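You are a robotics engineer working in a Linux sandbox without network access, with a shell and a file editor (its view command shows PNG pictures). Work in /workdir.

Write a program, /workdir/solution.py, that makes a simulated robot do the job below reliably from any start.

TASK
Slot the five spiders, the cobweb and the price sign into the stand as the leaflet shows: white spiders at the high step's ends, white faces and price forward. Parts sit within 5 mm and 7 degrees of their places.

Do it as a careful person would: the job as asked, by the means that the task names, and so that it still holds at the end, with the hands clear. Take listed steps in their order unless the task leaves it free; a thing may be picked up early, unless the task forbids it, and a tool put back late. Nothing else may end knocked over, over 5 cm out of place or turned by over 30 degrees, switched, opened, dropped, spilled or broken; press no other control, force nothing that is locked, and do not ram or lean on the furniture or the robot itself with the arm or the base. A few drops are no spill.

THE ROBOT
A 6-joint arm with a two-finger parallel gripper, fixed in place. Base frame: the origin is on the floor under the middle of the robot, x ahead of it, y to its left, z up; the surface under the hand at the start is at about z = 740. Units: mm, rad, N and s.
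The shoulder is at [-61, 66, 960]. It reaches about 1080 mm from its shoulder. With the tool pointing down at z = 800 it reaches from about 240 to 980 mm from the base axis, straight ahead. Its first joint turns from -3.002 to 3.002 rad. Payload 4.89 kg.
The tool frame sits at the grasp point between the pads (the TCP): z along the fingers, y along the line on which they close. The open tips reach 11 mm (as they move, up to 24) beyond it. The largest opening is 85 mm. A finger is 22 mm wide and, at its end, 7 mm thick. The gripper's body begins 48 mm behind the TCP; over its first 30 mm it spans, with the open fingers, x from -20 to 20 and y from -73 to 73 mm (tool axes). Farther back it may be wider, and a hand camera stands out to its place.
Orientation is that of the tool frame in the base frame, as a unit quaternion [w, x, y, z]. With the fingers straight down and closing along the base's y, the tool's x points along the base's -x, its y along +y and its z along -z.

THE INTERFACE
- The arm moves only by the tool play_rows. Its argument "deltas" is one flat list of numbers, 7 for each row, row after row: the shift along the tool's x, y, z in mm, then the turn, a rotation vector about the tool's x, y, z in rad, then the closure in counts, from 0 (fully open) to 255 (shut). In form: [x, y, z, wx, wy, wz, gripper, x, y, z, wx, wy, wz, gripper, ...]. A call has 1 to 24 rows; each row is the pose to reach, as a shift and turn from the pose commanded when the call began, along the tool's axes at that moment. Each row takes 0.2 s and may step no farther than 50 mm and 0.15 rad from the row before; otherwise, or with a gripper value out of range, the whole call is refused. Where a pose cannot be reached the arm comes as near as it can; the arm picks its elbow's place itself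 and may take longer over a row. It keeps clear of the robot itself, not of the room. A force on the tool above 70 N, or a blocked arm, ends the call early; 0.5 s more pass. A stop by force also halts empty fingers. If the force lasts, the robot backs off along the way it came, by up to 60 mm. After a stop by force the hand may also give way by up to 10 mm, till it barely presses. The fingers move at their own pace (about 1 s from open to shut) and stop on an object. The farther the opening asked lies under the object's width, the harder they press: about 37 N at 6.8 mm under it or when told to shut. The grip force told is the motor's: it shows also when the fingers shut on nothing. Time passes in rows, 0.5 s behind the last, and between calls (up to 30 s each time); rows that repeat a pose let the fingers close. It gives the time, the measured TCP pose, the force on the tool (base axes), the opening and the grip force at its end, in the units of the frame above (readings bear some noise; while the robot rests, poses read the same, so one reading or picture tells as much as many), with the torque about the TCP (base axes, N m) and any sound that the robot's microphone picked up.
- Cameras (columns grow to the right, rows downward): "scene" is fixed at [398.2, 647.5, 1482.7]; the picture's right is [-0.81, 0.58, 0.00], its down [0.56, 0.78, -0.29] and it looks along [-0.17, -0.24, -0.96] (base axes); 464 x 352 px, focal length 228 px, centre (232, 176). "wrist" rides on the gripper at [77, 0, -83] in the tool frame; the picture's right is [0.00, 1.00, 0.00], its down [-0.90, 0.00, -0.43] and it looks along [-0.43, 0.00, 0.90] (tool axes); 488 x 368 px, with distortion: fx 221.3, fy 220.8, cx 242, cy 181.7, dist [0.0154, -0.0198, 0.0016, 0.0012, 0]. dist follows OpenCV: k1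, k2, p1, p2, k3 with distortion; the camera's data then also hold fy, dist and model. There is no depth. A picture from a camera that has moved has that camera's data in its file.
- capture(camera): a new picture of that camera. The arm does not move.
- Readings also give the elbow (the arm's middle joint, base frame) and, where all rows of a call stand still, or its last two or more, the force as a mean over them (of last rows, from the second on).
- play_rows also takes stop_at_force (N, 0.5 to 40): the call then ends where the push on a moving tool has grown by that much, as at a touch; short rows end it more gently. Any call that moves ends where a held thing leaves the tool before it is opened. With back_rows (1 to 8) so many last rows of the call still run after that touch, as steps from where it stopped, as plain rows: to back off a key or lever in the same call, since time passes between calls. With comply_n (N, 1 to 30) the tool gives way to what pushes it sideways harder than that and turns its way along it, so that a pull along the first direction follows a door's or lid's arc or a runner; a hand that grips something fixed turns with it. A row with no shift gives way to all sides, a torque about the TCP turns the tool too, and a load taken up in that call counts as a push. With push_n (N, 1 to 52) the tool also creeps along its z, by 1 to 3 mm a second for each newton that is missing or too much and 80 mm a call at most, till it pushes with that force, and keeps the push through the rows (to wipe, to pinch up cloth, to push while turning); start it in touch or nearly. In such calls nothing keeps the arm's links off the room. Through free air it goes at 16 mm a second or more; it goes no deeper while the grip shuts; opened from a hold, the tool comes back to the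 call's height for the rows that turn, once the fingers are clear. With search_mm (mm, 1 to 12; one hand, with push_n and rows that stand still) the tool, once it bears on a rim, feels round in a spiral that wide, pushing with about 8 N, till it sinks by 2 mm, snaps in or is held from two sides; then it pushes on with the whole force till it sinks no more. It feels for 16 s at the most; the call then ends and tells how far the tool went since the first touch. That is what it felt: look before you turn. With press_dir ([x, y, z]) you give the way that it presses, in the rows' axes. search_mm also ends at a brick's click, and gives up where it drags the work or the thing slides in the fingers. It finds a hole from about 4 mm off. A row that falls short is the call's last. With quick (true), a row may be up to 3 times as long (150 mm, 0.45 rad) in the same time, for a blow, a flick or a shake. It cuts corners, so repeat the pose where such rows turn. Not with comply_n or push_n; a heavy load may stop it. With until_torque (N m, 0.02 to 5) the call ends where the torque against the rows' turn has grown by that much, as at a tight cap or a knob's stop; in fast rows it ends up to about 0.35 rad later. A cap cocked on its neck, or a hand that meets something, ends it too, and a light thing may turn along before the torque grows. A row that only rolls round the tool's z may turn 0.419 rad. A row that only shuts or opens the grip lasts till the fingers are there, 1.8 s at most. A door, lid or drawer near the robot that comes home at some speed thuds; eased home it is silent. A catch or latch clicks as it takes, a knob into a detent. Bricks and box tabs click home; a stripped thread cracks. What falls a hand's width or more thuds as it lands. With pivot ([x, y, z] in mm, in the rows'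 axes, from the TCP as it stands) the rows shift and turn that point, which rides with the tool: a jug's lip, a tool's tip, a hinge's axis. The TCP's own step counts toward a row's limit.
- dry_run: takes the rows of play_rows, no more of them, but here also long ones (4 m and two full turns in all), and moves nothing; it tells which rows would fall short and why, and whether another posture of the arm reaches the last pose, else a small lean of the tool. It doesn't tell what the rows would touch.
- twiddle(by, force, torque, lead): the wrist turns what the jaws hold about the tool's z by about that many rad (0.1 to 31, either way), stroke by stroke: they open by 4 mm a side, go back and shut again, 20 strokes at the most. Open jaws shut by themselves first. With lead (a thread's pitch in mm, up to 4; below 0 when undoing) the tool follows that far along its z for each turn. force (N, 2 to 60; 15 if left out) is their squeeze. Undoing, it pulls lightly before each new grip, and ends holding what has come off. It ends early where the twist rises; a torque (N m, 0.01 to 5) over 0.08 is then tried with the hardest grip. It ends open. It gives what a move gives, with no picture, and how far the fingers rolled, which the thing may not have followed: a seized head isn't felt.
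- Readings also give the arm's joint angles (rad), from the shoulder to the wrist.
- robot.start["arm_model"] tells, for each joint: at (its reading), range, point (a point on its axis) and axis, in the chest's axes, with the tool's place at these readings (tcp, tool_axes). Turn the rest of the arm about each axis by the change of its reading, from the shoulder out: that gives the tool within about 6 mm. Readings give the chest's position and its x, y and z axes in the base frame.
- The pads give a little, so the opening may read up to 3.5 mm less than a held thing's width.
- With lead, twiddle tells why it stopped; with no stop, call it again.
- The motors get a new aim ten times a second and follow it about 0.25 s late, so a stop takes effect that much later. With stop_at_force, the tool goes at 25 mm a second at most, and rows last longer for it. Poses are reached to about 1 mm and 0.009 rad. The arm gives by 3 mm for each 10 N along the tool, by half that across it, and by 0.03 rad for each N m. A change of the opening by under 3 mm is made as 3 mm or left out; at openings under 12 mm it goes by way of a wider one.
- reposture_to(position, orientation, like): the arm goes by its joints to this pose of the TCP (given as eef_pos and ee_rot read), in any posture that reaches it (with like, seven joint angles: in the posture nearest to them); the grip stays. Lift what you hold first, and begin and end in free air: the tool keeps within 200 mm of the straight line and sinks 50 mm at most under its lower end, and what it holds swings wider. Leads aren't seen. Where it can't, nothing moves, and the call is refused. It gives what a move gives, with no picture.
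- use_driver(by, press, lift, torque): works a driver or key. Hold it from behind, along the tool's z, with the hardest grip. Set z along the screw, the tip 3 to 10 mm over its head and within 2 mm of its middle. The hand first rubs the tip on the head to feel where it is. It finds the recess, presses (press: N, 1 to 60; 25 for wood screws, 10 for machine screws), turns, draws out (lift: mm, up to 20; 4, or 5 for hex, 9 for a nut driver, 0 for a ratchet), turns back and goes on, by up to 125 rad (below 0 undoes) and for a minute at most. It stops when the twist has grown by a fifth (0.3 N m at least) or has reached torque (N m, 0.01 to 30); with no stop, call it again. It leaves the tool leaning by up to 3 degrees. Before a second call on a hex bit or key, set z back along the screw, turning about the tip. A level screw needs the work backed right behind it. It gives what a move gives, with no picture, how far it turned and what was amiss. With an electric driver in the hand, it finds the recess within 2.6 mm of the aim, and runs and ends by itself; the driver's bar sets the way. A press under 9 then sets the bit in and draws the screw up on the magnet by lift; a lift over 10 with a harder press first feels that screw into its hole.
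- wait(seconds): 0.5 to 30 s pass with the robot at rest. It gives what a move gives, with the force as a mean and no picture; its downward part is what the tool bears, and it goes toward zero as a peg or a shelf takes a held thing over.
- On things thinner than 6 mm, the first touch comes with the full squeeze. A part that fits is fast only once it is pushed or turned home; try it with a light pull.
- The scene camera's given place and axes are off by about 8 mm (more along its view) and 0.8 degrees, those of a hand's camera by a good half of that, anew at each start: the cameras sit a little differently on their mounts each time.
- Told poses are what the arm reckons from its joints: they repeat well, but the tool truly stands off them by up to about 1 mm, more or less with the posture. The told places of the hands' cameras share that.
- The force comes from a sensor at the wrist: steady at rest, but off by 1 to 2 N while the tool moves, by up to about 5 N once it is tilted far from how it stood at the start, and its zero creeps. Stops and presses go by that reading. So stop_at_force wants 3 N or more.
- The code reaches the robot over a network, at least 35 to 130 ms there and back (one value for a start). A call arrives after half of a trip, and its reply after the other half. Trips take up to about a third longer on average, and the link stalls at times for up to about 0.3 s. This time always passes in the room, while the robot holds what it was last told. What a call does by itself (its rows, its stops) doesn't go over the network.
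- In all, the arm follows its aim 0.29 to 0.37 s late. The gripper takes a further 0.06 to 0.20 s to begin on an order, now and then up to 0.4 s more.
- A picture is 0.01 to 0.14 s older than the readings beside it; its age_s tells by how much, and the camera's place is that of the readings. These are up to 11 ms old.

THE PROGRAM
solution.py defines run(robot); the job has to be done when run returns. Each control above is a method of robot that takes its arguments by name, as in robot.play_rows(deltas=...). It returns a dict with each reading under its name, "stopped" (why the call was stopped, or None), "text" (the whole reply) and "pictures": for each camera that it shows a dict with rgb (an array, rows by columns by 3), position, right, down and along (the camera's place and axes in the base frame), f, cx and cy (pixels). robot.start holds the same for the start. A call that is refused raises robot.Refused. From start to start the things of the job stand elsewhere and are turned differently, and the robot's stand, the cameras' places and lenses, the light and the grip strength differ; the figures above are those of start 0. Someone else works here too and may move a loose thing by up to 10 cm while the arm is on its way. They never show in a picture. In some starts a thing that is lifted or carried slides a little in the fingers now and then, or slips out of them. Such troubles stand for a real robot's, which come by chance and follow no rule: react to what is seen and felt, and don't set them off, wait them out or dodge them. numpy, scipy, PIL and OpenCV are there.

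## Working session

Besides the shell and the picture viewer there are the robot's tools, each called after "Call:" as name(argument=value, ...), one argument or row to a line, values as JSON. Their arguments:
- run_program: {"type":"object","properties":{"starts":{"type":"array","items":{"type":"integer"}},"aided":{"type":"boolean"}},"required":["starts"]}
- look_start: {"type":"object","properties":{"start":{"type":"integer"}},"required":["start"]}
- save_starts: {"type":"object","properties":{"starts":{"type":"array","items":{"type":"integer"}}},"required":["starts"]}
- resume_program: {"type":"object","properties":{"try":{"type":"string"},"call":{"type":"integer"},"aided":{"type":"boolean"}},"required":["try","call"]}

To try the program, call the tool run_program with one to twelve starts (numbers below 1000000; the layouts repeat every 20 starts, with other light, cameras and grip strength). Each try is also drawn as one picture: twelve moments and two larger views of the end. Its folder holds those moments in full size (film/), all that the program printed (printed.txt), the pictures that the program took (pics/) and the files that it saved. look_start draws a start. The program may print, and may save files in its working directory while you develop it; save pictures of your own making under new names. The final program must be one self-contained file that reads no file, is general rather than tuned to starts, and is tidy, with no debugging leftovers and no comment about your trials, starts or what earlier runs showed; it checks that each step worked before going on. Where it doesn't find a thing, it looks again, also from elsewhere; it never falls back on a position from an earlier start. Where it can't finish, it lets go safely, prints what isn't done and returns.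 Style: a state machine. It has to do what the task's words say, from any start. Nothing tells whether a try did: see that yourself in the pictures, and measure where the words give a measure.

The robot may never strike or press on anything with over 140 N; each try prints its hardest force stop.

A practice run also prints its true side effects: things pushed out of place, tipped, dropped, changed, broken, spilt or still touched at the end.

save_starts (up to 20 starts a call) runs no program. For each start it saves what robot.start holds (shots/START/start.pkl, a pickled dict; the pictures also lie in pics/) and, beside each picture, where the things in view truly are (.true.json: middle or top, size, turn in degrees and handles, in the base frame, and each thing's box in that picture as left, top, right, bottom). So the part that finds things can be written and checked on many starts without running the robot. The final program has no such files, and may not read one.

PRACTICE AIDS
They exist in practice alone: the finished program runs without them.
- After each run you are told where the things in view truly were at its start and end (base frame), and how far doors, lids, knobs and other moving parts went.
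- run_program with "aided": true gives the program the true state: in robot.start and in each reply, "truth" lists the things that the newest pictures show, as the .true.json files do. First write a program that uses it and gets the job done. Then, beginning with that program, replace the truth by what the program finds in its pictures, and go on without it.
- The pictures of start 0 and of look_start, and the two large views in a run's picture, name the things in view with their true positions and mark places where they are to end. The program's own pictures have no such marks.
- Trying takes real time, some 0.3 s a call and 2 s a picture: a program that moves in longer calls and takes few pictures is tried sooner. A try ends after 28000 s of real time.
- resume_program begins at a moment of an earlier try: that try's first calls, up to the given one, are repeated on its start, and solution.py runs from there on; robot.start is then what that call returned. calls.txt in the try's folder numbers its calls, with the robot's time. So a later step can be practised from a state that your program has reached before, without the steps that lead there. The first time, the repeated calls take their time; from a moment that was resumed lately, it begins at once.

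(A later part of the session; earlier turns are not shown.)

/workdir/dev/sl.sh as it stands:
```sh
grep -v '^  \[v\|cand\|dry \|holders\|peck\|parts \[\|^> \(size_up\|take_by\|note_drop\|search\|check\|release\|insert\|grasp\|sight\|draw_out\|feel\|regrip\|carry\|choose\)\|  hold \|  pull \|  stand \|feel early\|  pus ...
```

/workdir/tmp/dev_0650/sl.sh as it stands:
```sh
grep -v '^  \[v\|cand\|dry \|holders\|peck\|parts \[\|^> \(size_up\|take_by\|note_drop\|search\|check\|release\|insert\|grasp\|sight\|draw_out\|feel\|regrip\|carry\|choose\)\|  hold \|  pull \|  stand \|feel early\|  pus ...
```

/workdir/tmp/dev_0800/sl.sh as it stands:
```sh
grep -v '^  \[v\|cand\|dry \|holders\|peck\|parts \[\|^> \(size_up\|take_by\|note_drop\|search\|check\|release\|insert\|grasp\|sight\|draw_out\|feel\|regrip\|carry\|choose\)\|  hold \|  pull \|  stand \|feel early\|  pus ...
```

Call:
run_program(
  starts=[1036,1037,1038,1039,1040,1041,1042,1043,1044,1045,1046,1047],
)

```text
start 1036: the program ran to its end; ended at 540 s after 325 calls; force stops 0; side effects: none; picture: runs/060_start1036/film.png
truly, at the start (base frame, mm): stepped display stand middle [313.0, 383.0, 772.0], turned -36.0 degrees; brown display spider middle [52.0, 608.0, 803.0], turned -48.0 degrees; brown display spider middle [513.0, 141.0, 803.0], turned -48.0 degrees; brown display spider middle [602.0, 220.0, 803.0], turned -48.0 degrees; white display spider middle [97.0, 648.0, 803.0], turned -48.0 degrees; white display spider middle [557.0, 180.0, 803.0], turned -48.0 degrees; cobweb cutout middle [140.0, 687.0, 836.0], turned -48.0 degrees; price sign middle [468.0, 101.0, 782.0], turned -48.0 degrees; spider leaflet middle [486.0, 591.0, 873.0], turned -53.0 degrees
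truly, at the end (base frame, mm): stepped display stand middle [313.0, 383.0, 772.0], turned -36.0 degrees; brown display spider middle [203.0, 412.0, 799.0], turned -37.0 degrees; brown display spider middle [321.0, 395.0, 844.0], turned -36.0 degrees; brown display spider middle [372.0, 287.0, 799.0], turned -36.0 degrees; white display spider middle [210.0, 476.0, 844.0], turned -36.0 degrees; white display spider middle [432.0, 313.0, 844.0], turned -37.0 degrees; cobweb cutout middle [343.0, 424.0, 877.0], turned -36.0 degrees; price sign middle [288.0, 349.0, 778.0], turned -37.0 degrees; spider and price board middle [534.0, 160.0, 751.0], turned -48.0 degrees; spider leaflet middle [486.0, 591.0, 873.0], turned -53.0 degrees; spider and cobweb board middle [74.0, 628.0, 751.0], turned -48.0 degrees
All seven cut-outs are in their slots.

start 1037: the program ran to its end; ended at 773 s after 429 calls; force stops 0; side effects: none; picture: runs/060_start1037/film.png
truly, at the start (base frame, mm): stepped display stand middle [358.0, 520.0, 772.0], turned -48.0 degrees; brown display spider middle [78.0, 704.0, 803.0], turned -31.0 degrees; brown display spider middle [539.0, 240.0, 803.0], turned -47.0 degrees; brown display spider middle [627.0, 323.0, 803.0], turned -47.0 degrees; white display spider middle [108.0, 756.0, 803.0], turned -31.0 degrees; white display spider middle [583.0, 281.0, 803.0], turned -47.0 degrees; cobweb cutout middle [138.0, 805.0, 836.0], turned -31.0 degrees; price sign middle [496.0, 199.0, 782.0], turned -47.0 degrees; spider and price board middle [561.0, 261.0, 751.0], turned -47.0 degrees; orange t-shirt middle [784.0, 415.0, 772.0], its own corners (two of the hem, then the upper outer ends) [[731.0, 356.0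, 741.0], [776.0, 413.0, 741.0], [888.0, 381.0, 741.0], [691.0, 431.0, 741.0]], the middle of its top edge [859.0, 459.0, 745.0], 21% lying open
truly, at the end (base frame, mm): stepped display stand middle [358.0, 520.0, 772.0], turned -48.0 degrees; brown display spider middle [370.0, 531.0, 844.0], turned -48.0 degrees; brown display spider middle [257.0, 569.0, 799.0], turned -47.0 degrees; brown display spider middle [398.0, 414.0, 799.0], turned -48.0 degrees; white display spider middle [276.0, 631.0, 844.0], turned -48.0 degrees; white display spider middle [461.0, 427.0, 844.0], turned -48.0 degrees; cobweb cutout middle [398.0, 556.0, 877.0], turned -48.0 degrees; price sign middle [327.0, 492.0, 778.0], turned -48.0 degrees; spider and cobweb board middle [93.0, 731.0, 751.0], turned -31.0 degrees; spider and price board middle [561.0, 261.0, 751.0], turned -47.0 degrees; spider leaflet middle [479.0, 788.0, 873.0], turned -32.0 degrees
carry: it slipped out of the fingers
All seven cut-outs are in their slots.

start 1038: the program ran to its end; ended at 627 s after 368 calls; force stops 0; side effects: none; picture: runs/060_start1038/film.png
truly, at the start (base frame, mm): stepped display stand middle [380.0, 492.0, 772.0], turned 68.0 degrees; brown display spider middle [128.0, 691.0, 803.0], turned -71.0 degrees; brown display spider middle [558.0, 253.0, 803.0], turned -53.0 degrees; brown display spider middle [654.0, 325.0, 803.0], turned -53.0 degrees; white display spider middle [185.0, 710.0, 803.0], turned -71.0 degrees; white display spider middle [606.0, 289.0, 803.0], turned -53.0 degrees; cobweb cutout middle [240.0, 729.0, 836.0], turned -71.0 degrees; price sign middle [510.0, 217.0, 782.0], turned -53.0 degrees; spider and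 cobweb board middle [157.0, 701.0, 751.0], turned -71.0 degrees
truly, at the end (base frame, mm): stepped display stand middle [380.0, 492.0, 772.0], turned 68.0 degrees; brown display spider middle [366.0, 497.0, 844.0], turned 68.0 degrees; brown display spider middle [379.0, 378.0, 799.0], turned 68.0 degrees; brown display spider middle [459.0, 573.0, 799.0], turned 67.0 degrees; white display spider middle [315.0, 369.0, 844.0], turned 68.0 degrees; white display spider middle [420.0, 625.0, 844.0], turned 68.0 degrees; cobweb cutout middle [330.0, 512.0, 877.0], turned 68.0 degrees; price sign middle [419.0, 475.0, 778.0], turned 68.0 degrees; spider and price board middle [582.0, 271.0, 751.0], turned -53.0 degrees; spider leaflet middle [645.0, 725.0, 873.0], turned -43.0 degrees; orange t-shirt middle [855.0, 415.0, 772.0], its own corners (two of the hem, then the upper outer ends) [[802.0, 356.0, 741.0], [847.0, 413.0, 741.0], [959.0, 381.0, 741.0], [762.0, 431.0, 741.0]], the middle of its top edge [930.0, 459.0, 745.0], 21% lying open
All seven cut-outs are in their slots.

start 1039: the program ran to its end; ended at 499 s after 316 calls; force stops 0; side effects: none; picture: runs/060_start1039/film.png
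truly, at the start (base frame, mm): stepped display stand middle [351.0, 427.0, 772.0], turned -7.0 degrees; brown display spider middle [118.0, 643.0, 803.0], turned -51.0 degrees; brown display spider middle [574.0, 174.0, 803.0], turned -47.0 degrees; brown display spider middle [662.0, 256.0, 803.0], turned -47.0 degrees; white display spider middle [164.0, 681.0, 803.0], turned -51.0 degrees; white display spider middle [618.0, 215.0, 803.0], turned -47.0 degrees; cobweb cutout middle [209.0, 717.0, 836.0], turned -51.0 degrees; price sign middle [530.0, 133.0, 782.0], turned -47.0 degrees; spider and cobweb board middle [141.0, 662.0, 751.0], turned -51.0 degrees
truly, at the end (base frame, mm): stepped display stand middle [351.0, 427.0, 772.0], turned -7.0 degrees; brown display spider middle [241.0, 399.0, 799.0], turned -7.0 degrees; brown display spider middle [353.0, 443.0, 844.0], turned -7.0 degrees; brown display spider middle [450.0, 372.0, 799.0], turned -7.0 degrees; white display spider middle [216.0, 458.0, 844.0], turned -7.0 degrees; white display spider middle [489.0, 423.0, 844.0], turned -7.0 degrees; cobweb cutout middle [358.0, 481.0, 877.0], turned -7.0 degrees; price sign middle [345.0, 385.0, 778.0], turned -7.0 degrees; spider and price board middle [595.0, 194.0, 751.0], turned -47.0 degrees
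All seven cut-outs are in their slots.

start 1040: the program ran to its end; ended at 609 s after 366 calls; force stops 0; side effects: none; picture: runs/060_start1040/film.png
truly, at the start (base frame, mm): stepped display stand middle [332.0, 474.0, 772.0], turned 124.0 degrees; brown display spider middle [18.0, 661.0, 803.0], turned -40.0 degrees; brown display spider middle [517.0, 192.0, 803.0], turned -54.0 degrees; brown display spider middle [614.0, 262.0, 803.0], turned -54.0 degrees; white display spider middle [56.0, 707.0, 803.0], turned -40.0 degrees; white display spider middle [565.0, 227.0, 803.0], turned -54.0 degrees; cobweb cutout middle [93.0, 751.0, 836.0], turned -40.0 degrees; price sign middle [468.0, 157.0, 782.0], turned -54.0 degrees; spider and cobweb board middle [37.0, 684.0, 751.0], turned -40.0 degrees; spider leaflet middle [526.0, 704.0, 873.0], turned -66.0 degrees
truly, at the end (base frame, mm): stepped display stand middle [332.0, 474.0, 772.0], turned 124.0 degrees; brown display spider middle [320.0, 465.0, 844.0], turned 124.0 degrees; brown display spider middle [426.0, 411.0, 799.0], turned 124.0 degrees; brown display spider middle [309.0, 585.0, 799.0], turned 124.0 degrees; white display spider middle [244.0, 581.0, 844.0], turned 124.0 degrees; white display spider middle [398.0, 352.0, 844.0], turned 124.0 degrees; cobweb cutout middle [287.0, 444.0, 877.0], turned 124.0 degrees; price sign middle [368.0, 498.0, 778.0], turned 124.0 degrees; spider leaflet middle [526.0, 704.0, 873.0], turned -66.0 degrees; orange t-shirt middle [749.0, 380.0, 772.0], its own corners (two of the hem, then the upper outer ends) [[696.0, 321.0, 741.0], [741.0, 378.0, 741.0], [853.0, 345.0, 741.0], [656.0, 396.0, 741.0]], the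 middle of its top edge [824.0, 423.0, 745.0], 21% lying open
All seven cut-outs are in their slots.

start 1041: the program ran to its end; ended at 646 s after 351 calls; force stops 0; side effects: none; picture: runs/060_start1041/film.png
truly, at the start (base frame, mm): stepped display stand middle [389.0, 326.0, 772.0], turned 128.0 degrees; brown display spider middle [120.0, 530.0, 803.0], turned -44.0 degrees; brown display spider middle [599.0, 53.0, 803.0], turned -60.0 degrees; brown display spider middle [702.0, 114.0, 803.0], turned -60.0 degrees; white display spider middle [161.0, 573.0, 803.0], turned -44.0 degrees; white display spider middle [651.0, 84.0, 803.0], turned -60.0 degrees; cobweb cutout middle [202.0, 614.0, 836.0], turned -44.0 degrees; price sign middle [547.0, 23.0, 782.0], turned -60.0 degrees; spider and cobweb board middle [141.0, 551.0, 751.0], turned -44.0 degrees; spider leaflet middle [588.0, 496.0, 873.0], turned -52.0 degrees; air nozzle middle [145.0, 795.0, 775.0], turned -45.0 degrees; focus lens middle [99.0, 750.0, 763.0], turned -45.0 degrees; dust cap middle [53.0, 704.0, 760.0], turned -45.0 degrees; lens parts board middle [74.0, 774.0, 751.0], turned -45.0 degrees
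truly, at the end (base frame, mm): stepped display stand middle [389.0, 326.0, 772.0], turned 128.0 degrees; brown display spider middle [377.0, 316.0, 844.0], turned 128.0 degrees; brown display spider middle [487.0, 269.0, 799.0], turned 128.0 degrees; brown display spider middle [357.0, 434.0, 799.0], turned 129.0 degrees; white display spider middle [293.0, 426.0, 844.0], turned 128.0 degrees; white display spider middle [464.0, 209.0, 844.0], turned 128.0 degrees; cobweb cutout middle [347.0, 292.0, 877.0], turned 128.0 degrees; price sign middle [423.0, 351.0, 778.0], turned 128.0 degrees; spider leaflet middle [588.0, 496.0, 873.0], turned -52.0 degrees; spider and price board middle [627.0, 70.0, 751.0], turned -59.0 degrees; orange t-shirt middle [819.0, 239.0, 772.0], its own corners (two of the hem, then the upper outer ends) [[767.0, 179.0, 741.0], [812.0, 236.0, 741.0], [924.0, 204.0, 741.0], [726.0, 254.0, 741.0]], the middle of its top edge [894.0, 282.0, 745.0], 21% lying open; spider and cobweb board middle [142.0, 553.0, 751.0], turned -44.0 degrees
All seven cut-outs are in their slots.

start 1042: the program ran to its end; ended at 661 s after 388 calls; force stops 0; side effects: none; picture: runs/060_start1042/film.png
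truly, at the start (base frame, mm): stepped display stand middle [395.0, 618.0, 772.0], turned -34.0 degrees; brown display spider middle [116.0, 786.0, 803.0], turned -42.0 degrees; brown display spider middle [605.0, 314.0, 803.0], turned -45.0 degrees; brown display spider middle [690.0, 399.0, 803.0], turned -45.0 degrees; white display spider middle [156.0, 831.0, 803.0], turned -42.0 degrees; white display spider middle [647.0, 357.0, 803.0], turned -45.0 degrees; cobweb cutout middle [194.0, 874.0, 836.0], turned -42.0 degrees; price sign middle [563.0, 272.0, 782.0], turned -45.0 degrees; spider and cobweb board middle [136.0, 809.0, 751.0], turned -42.0 degrees
truly, at the end (base frame, mm): stepped display stand middle [395.0, 618.0, 772.0], turned -34.0 degrees; brown display spider middle [403.0, 630.0, 844.0], turned -34.0 degrees; brown display spider middle [604.0, 316.0, 803.0], turned -45.0 degrees; brown display spider middle [285.0, 642.0, 799.0], turned -34.0 degrees; white display spider middle [289.0, 707.0, 844.0], turned -34.0 degrees; white display spider middle [517.0, 552.0, 844.0], turned -35.0 degrees; cobweb cutout middle [425.0, 663.0, 877.0], turned -34.0 degrees; price sign middle [564.0, 273.0, 782.0], turned -45.0 degrees; spider and price board middle [627.0, 337.0, 751.0], turned -45.0 degrees; folded orange t-shirt middle [788.0, 173.0, 771.0], turned -44.0 degrees; folded orange t-shirt middle [792.0, 183.0, 750.0], turned -46.0 degrees; orange t-shirt middle [819.0, 521.0, 772.0], its own corners (two of the hem, then the upper outer ends) [[767.0, 462.0, 741.0], [812.0, 519.0, 741.0], [924.0, 487.0, 741.0], [726.0, 537.0, 741.0]], the middle of its top edge [894.0, 565.0, 745.0], 21% lying open
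find_stand: too many tries to find the stand
find_stand: too many tries to find the stand
find_stand: too many tries to find the stand
find_stand: too many tries to find the stand
Not done: no brown spider is in slot 6.
Not done: no price sign is in slot 7.

start 1043: the program ran to its end; ended at 505 s after 309 calls; force stops 0; side effects: none; picture: runs/060_start1043/film.png
truly, at the start (base frame, mm): stepped display stand middle [335.0, 406.0, 772.0], turned 42.0 degrees; brown display spider middle [22.0, 604.0, 803.0], turned -41.0 degrees; brown display spider middle [526.0, 149.0, 803.0], turned -42.0 degrees; brown display spider middle [606.0, 239.0, 803.0], turned -42.0 degrees; white display spider middle [61.0, 649.0, 803.0], turned -41.0 degrees; white display spider middle [566.0, 194.0, 803.0], turned -42.0 degrees; cobweb cutout middle [99.0, 693.0, 836.0], turned -41.0 degrees; price sign middle [486.0, 105.0, 782.0], turned -42.0 degrees; spider and cobweb board middle [41.0, 627.0, 751.0], turned -41.0 degrees
truly, at the end (base frame, mm): stepped display stand middle [335.0, 406.0, 772.0], turned 42.0 degrees; brown display spider middle [441.0, 445.0, 799.0], turned 42.0 degrees; brown display spider middle [284.0, 305.0, 799.0], turned 42.0 degrees; brown display spider middle [325.0, 417.0, 844.0], turned 42.0 degrees; white display spider middle [428.0, 509.0, 844.0], turned 42.0 degrees; white display spider middle [223.0, 325.0, 844.0], turned 42.0 degrees; cobweb cutout middle [301.0, 444.0, 877.0], turned 42.0 degrees; price sign middle [362.0, 375.0, 778.0], turned 42.0 degrees; spider and price board middle [547.0, 173.0, 751.0], turned -42.0 degrees; orange t-shirt middle [784.0, 345.0, 772.0], its own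 corners (two of the hem, then the upper outer ends) [[731.0, 285.0, 741.0], [776.0, 343.0, 741.0], [888.0, 310.0, 741.0], [691.0, 360.0, 741.0]], the middle of its top edge [859.0, 388.0, 745.0], 21% lying open; spider leaflet middle [609.0, 686.0, 873.0], turned -50.0 degrees
All seven cut-outs are in their slots.

start 1044: the program ran to its end; ended at 555 s after 322 calls; force stops 0; side effects: none; picture: runs/060_start1044/film.png
truly, at the start (base frame, mm): stepped display stand middle [395.0, 449.0, 772.0], turned -43.0 degrees; brown display spider middle [54.0, 630.0, 803.0], turned -46.0 degrees; brown display spider middle [532.0, 124.0, 803.0], turned -60.0 degrees; brown display spider middle [635.0, 185.0, 803.0], turned -60.0 degrees; white display spider middle [97.0, 671.0, 803.0], turned -46.0 degrees; white display spider middle [583.0, 154.0, 803.0], turned -60.0 degrees; cobweb cutout middle [139.0, 711.0, 836.0], turned -46.0 degrees; price sign middle [480.0, 93.0, 782.0], turned -60.0 degrees; spider and cobweb board middle [75.0, 650.0, 751.0], turned -46.0 degrees; dust cap middle [18.0, 810.0, 760.0], turned -45.0 degrees; spacer ring middle [-32.0, 859.0, 764.0], turned -45.0 degrees
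truly, at the end (base frame, mm): stepped display stand middle [395.0, 449.0, 772.0], turned -43.0 degrees; brown display spider middle [289.0, 489.0, 799.0], turned -42.0 degrees; brown display spider middle [444.0, 347.0, 799.0], turned -42.0 degrees; brown display spider middle [404.0, 459.0, 844.0], turned -43.0 degrees; white display spider middle [303.0, 553.0, 844.0], turned -43.0 degrees; white display spider middle [506.0, 366.0, 844.0], turned -43.0 degrees; cobweb cutout middle [431.0, 489.0, 877.0], turned -43.0 degrees; price sign middle [366.0, 418.0, 778.0], turned -43.0 degrees; spider and price board middle [557.0, 139.0, 751.0], turned -60.0 degrees; spider leaflet middle [590.0, 656.0, 873.0], turned -35.0 degrees; spider and cobweb board middle [75.0, 650.0, 751.0], turned -46.0 degrees
All seven cut-outs are in their slots.

start 1045: the program ran to its end; ended at 607 s after 401 calls; force stops 0; side effects: none; picture: runs/060_start1045/film.png
truly, at the start (base frame, mm): stepped display stand middle [331.0, 401.0, 772.0], turned -146.0 degrees; brown display spider middle [6.0, 639.0, 803.0], turned -44.0 degrees; brown display spider middle [448.0, 202.0, 803.0], turned -51.0 degrees; brown display spider middle [541.0, 278.0, 803.0], turned -51.0 degrees; white display spider middle [48.0, 682.0, 803.0], turned -44.0 degrees; white display spider middle [494.0, 240.0, 803.0], turned -51.0 degrees; cobweb cutout middle [88.0, 723.0, 836.0], turned -44.0 degrees; price sign middle [401.0, 165.0, 782.0], turned -51.0 degrees; spider and price board middle [471.0, 221.0, 751.0], turned -51.0 degrees; orange t-shirt middle [713.0, 415.0, 772.0], its own corners (two of the hem, then the upper outer ends) [[661.0, 356.0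, 741.0], [705.0, 413.0, 741.0], [818.0, 381.0, 741.0], [620.0, 431.0, 741.0]], the middle of its top edge [788.0, 459.0, 745.0], 21% lying open; folded orange t-shirt middle [682.0, 67.0, 771.0], turned -44.0 degrees; folded orange t-shirt middle [686.0, 77.0, 750.0], turned -46.0 degrees
truly, at the end (base frame, mm): stepped display stand middle [331.0, 401.0, 772.0], turned -146.0 degrees; brown display spider middle [394.0, 495.0, 799.0], turned -146.0 degrees; brown display spider middle [448.0, 203.0, 803.0], turned -51.0 degrees; brown display spider middle [339.0, 390.0, 844.0], turned -146.0 degrees; white display spider middle [225.0, 312.0, 844.0], turned -146.0 degrees; white display spider middle [452.0, 468.0, 844.0], turned -146.0 degrees; cobweb cutout middle [362.0, 357.0, 877.0], turned -146.0 degrees; price sign middle [401.0, 165.0, 782.0], turned -51.0 degrees; spider and price board middle [471.0, 222.0, 751.0], turned -51.0 degrees; folded orange t-shirt middle [682.0, 67.0, 771.0], turned -44.0 degrees; folded orange t-shirt middle [686.0, 77.0, 750.0], turned -46.0 degrees; orange t-shirt middle [713.0, 415.0, 772.0], its own corners (two of the hem, then the upper outer ends) [[661.0, 356.0, 741.0], [705.0, 413.0, 741.0], [818.0, 381.0, 741.0], [620.0, 431.0, 741.0]], the middle of its top edge [788.0, 459.0, 745.0], 21% lying open
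find_stand: too many tries to find the stand
find_stand: too many tries to find the stand
find_stand: too many tries to find the stand
find_stand: too many tries to find the stand
Not done: no brown spider is in slot 6.
Not done: no price sign is in slot 7.

start 1046: the program ran to its end; ended at 545 s after 345 calls; force stops 0; side effects: none; picture: runs/060_start1046/film.png
truly, at the start (base frame, mm): stepped display stand middle [510.0, 456.0, 772.0], turned -48.0 degrees; brown display spider middle [227.0, 631.0, 803.0], turned -32.0 degrees; brown display spider middle [663.0, 117.0, 803.0], turned -44.0 degrees; brown display spider middle [747.0, 203.0, 803.0], turned -44.0 degrees; white display spider middle [259.0, 681.0, 803.0], turned -32.0 degrees; white display spider middle [705.0, 160.0, 803.0], turned -44.0 degrees; cobweb cutout middle [290.0, 730.0, 836.0], turned -32.0 degrees; price sign middle [621.0, 74.0, 782.0], turned -44.0 degrees; spider and cobweb board middle [243.0, 656.0, 751.0], turned -32.0 degrees
truly, at the end (base frame, mm): stepped display stand middle [510.0, 456.0, 772.0], turned -48.0 degrees; brown display spider middle [408.0, 506.0, 799.0], turned -48.0 degrees; brown display spider middle [548.0, 349.0, 799.0], turned -48.0 degrees; brown display spider middle [520.0, 465.0, 844.0], turned -48.0 degrees; white display spider middle [429.0, 568.0, 844.0], turned -48.0 degrees; white display spider middle [612.0, 362.0, 844.0], turned -48.0 degrees; cobweb cutout middle [550.0, 491.0, 877.0], turned -48.0 degrees; price sign middle [478.0, 428.0, 778.0], turned -48.0 degrees; spider and cobweb board middle [243.0, 656.0, 751.0], turned -32.0 degrees; spider and price board middle [685.0,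 140.0, 751.0], turned -44.0 degrees; spider leaflet middle [745.0, 660.0, 873.0], turned -32.0 degrees
All seven cut-outs are in their slots.

start 1047: the program ran to its end; ended at 659 s after 374 calls; force stops 0; side effects: none; picture: runs/060_start1047/film.png
truly, at the start (base frame, mm): stepped display stand middle [410.0, 505.0, 772.0], turned 102.0 degrees; brown display spider middle [158.0, 706.0, 803.0], turned -40.0 degrees; brown display spider middle [621.0, 185.0, 803.0], turned -47.0 degrees; brown display spider middle [708.0, 267.0, 803.0], turned -47.0 degrees; white display spider middle [196.0, 752.0, 803.0], turned -40.0 degrees; white display spider middle [665.0, 226.0, 803.0], turned -47.0 degrees; cobweb cutout middle [233.0, 797.0, 836.0], turned -40.0 degrees; price sign middle [578.0, 144.0, 782.0], turned -47.0 degrees; spider and cobweb board middle [177.0, 729.0, 751.0], turned -40.0 degrees
truly, at the end (base frame, mm): stepped display stand middle [410.0, 505.0, 772.0], turned 102.0 degrees; brown display spider middle [395.0, 502.0, 844.0], turned 102.0 degrees; brown display spider middle [473.0, 412.0, 799.0], turned 102.0 degrees; brown display spider middle [429.0, 616.0, 799.0], turned 102.0 degrees; white display spider middle [368.0, 637.0, 844.0], turned 102.0 degrees; white display spider middle [425.0, 368.0, 844.0], turned 102.0 degrees; cobweb cutout middle [357.0, 494.0, 877.0], turned 102.0 degrees; price sign middle [451.0, 514.0, 778.0], turned 102.0 degrees; spider leaflet middle [650.0, 752.0, 873.0], turned -52.0 degrees; orange t-shirt middle [855.0, 415.0, 772.0], its own corners (two of the hem, then the upper outer ends) [[802.0, 356.0, 741.0], [847.0, 413.0, 741.0], [959.0, 381.0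, 741.0], [762.0, 431.0, 741.0]], the middle of its top edge [930.0, 459.0, 745.0], 21% lying open; spider and price board middle [644.0, 206.0, 751.0], turned -46.0 degrees
All seven cut-outs are in their slots.
```

```bash
cd /workdir; W=170 sh dev/sl.sh 060_start1042 | tail -60; echo ------; W=170 sh dev/sl.sh 060_start1045 | tail -50
```

```text
> find_stand None t 0.0 call 0
> calibrate_camera None t 5.3 call 5
cal 5 29 0.2 [8.210749384775891, 0.20577775373000326, 12.087215572689995, 0.00129546783066834, -0.004412103032569696, 0.005227957606034037, 394.5919855831297, 618.7378178
> survey None t 39.4 call 26
 chose cobweb [194.28 875.39] [ 0. 41.7 64. ] [ 0. 0. 98.] [180. -0. 0.] roll [-1.14 -1.66 -1.66]
 seated 0 0.8 [-0.37 0.01 0.67 0.91 0.12 0. ] True 
 chose brown spider [116.11 787.18] [95. 1.7 64. ] [45. 0. 32.] [ -0. -45. 0.] roll [2.05 1.48 1.02]
 seated 1 0.84 [-0.17 0. 0.41 -0.33 -0.57 0. ] True 
 chose white spider [155.29 831.81] [-137.6 1.7 64. ] [ 0. 0. 24.] [180. -0. 0.] roll [-1.12 -1.47 -1.47]
 seated 2 0.91 [-0.16 0. 0.94 0.37 0.12 0. ] True 
 chose white spider [646.69 357.46] [137.6 1.7 64. ] [ 0. 0. 24.] [-0. -0. 0.] roll [1.14 1.29 1.29]
 seated 3 0.88 [-0.84 0. 1.12 -0.02 0.41 0. ] True 
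 chose brown spider [689.73 400.18] [-105. -59. 19.] [27. 0. 56.] [180. -0. 0.] roll [-1.97 -1.5 -1.54]
 seated 4 0.86 [-0.22 0. -0.47 0.12 0.08 0. ] True 
 chose brown spider [605.04 315.15] [105. -59. 19.] [-27. 0. 56.] [180. -0. 0.] roll [-2.05 -1.82 -1.78]
> find_stand 5 t 477.2 call 256
> find_stand 5 t 489.5 call 265
> find_stand 5 t 501.8 call 274
> find_stand 5 t 514.0 call 283
TROUBLE find_stand too many tries to find the stand
> back_off 5 t 514.0 call 283
> find_stand 5 t 519.5 call 289
> find_stand 5 t 532.3 call 298
> find_stand 5 t 544.9 call 307
> find_stand 5 t 557.4 call 316
TROUBLE find_stand too many tries to find the stand
> back_off 5 t 557.4 call 316
> find_stand 5 t 562.8 call 322
> find_stand 5 t 575.6 call 331
> find_stand 5 t 588.3 call 340
> find_stand 5 t 600.9 call 349
TROUBLE find_stand too many tries to find the stand
> back_off 5 t 600.9 call 349
> find_stand 5 t 606.4 call 355
> find_stand 5 t 618.9 call 364
> find_stand 5 t 631.5 call 373
> find_stand 5 t 643.8 call 382
TROUBLE find_stand too many tries to find the stand
> give_up 5 t 643.8 call 382
------
> find_stand None t 0.0 call 0
> calibrate_camera None t 4.8 call 5
cal 5 25 0.23 [4.711515626554275, 3.5922760404320906, 17.393229103666837, -0.001548781750143473, 0.006680701262317068, 0.0019147953467930654, 331.60355305148494, 401.2636
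> survey None t 37.5 call 26
 chose cobweb [ 89.67 723.83] [ 0. 41.7 64. ] [ 0. 0. 98.] [180. -0. 0.] roll [-1.02 -0.02 -0.02]
 seated 0 0.87 [-0.16 0. 0.19 0.01 0.17 0. ] True 
 chose brown spider [541.93 278.72] [ 0. -59. 19.] [-45. 0. 32.] [180. -45. 0.] roll [-1.97 0.07 0.03]
 seated 1 0.94 [-0.24 0. 0.61 -0.01 0.06 0. ] True 
 chose white spider [494.97 240.42] [-137.6 1.7 64. ] [ 0. 0. 24.] [180. -0. 0.] roll [-2.02 0.05 0.05]
 seated 2 0.93 [-0.92 0. 0.93 0.19 0.2 0. ] True 
 chose white spider [ 48.57 681.87] [137.6 1.7 64. ] [ 0. 0. 24.] [180. -0. 0.] roll [-0.98 0.09 0.09]
 seated 3 0.95 [ 0.95 0. 0.91 -0.09 0.23 0. ] True 
 chose brown spider [ 7. 639.44] [-105. -59. 19.] [27. 0. 56.] [180. -0. 0.] roll [-0.92 0.15 0.16]
 seated 4 0.92 [ 0.27 0. 0.63 -0.02 -0.23 0. ] True 
 chose brown spider [448.47 203.13] [105. -59. 19.] [-27. 0. 56.] [180. -0. 0.] roll [-2.08 0.24 0.22]
> find_stand 5 t 461.3 call 265
> find_stand 5 t 470.3 call 274
> find_stand 5 t 479.1 call 283
> find_stand 5 t 488.0 call 292
TROUBLE find_stand too many tries to find the stand
> back_off 5 t 488.0 call 292
> find_stand 5 t 493.1 call 298
> find_stand 5 t 502.0 call 307
> find_stand 5 t 510.8 call 316
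> find_stand 5 t 519.7 call 325
TROUBLE find_stand too many tries to find the stand
> back_off 5 t 519.7 call 325
> find_stand 5 t 524.7 call 331
> find_stand 5 t 533.6 call 340
> find_stand 5 t 542.5 call 349
> find_stand 5 t 551.4 call 358
TROUBLE find_stand too many tries to find the stand
> back_off 5 t 551.4 call 358
> find_stand 5 t 556.4 call 364
> find_stand 5 t 565.3 call 373
> find_stand 5 t 574.2 call 382
> find_stand 5 t 583.5 call 391
TROUBLE find_stand too many tries to find the stand
> give_up 5 t 583.5 call 391
```

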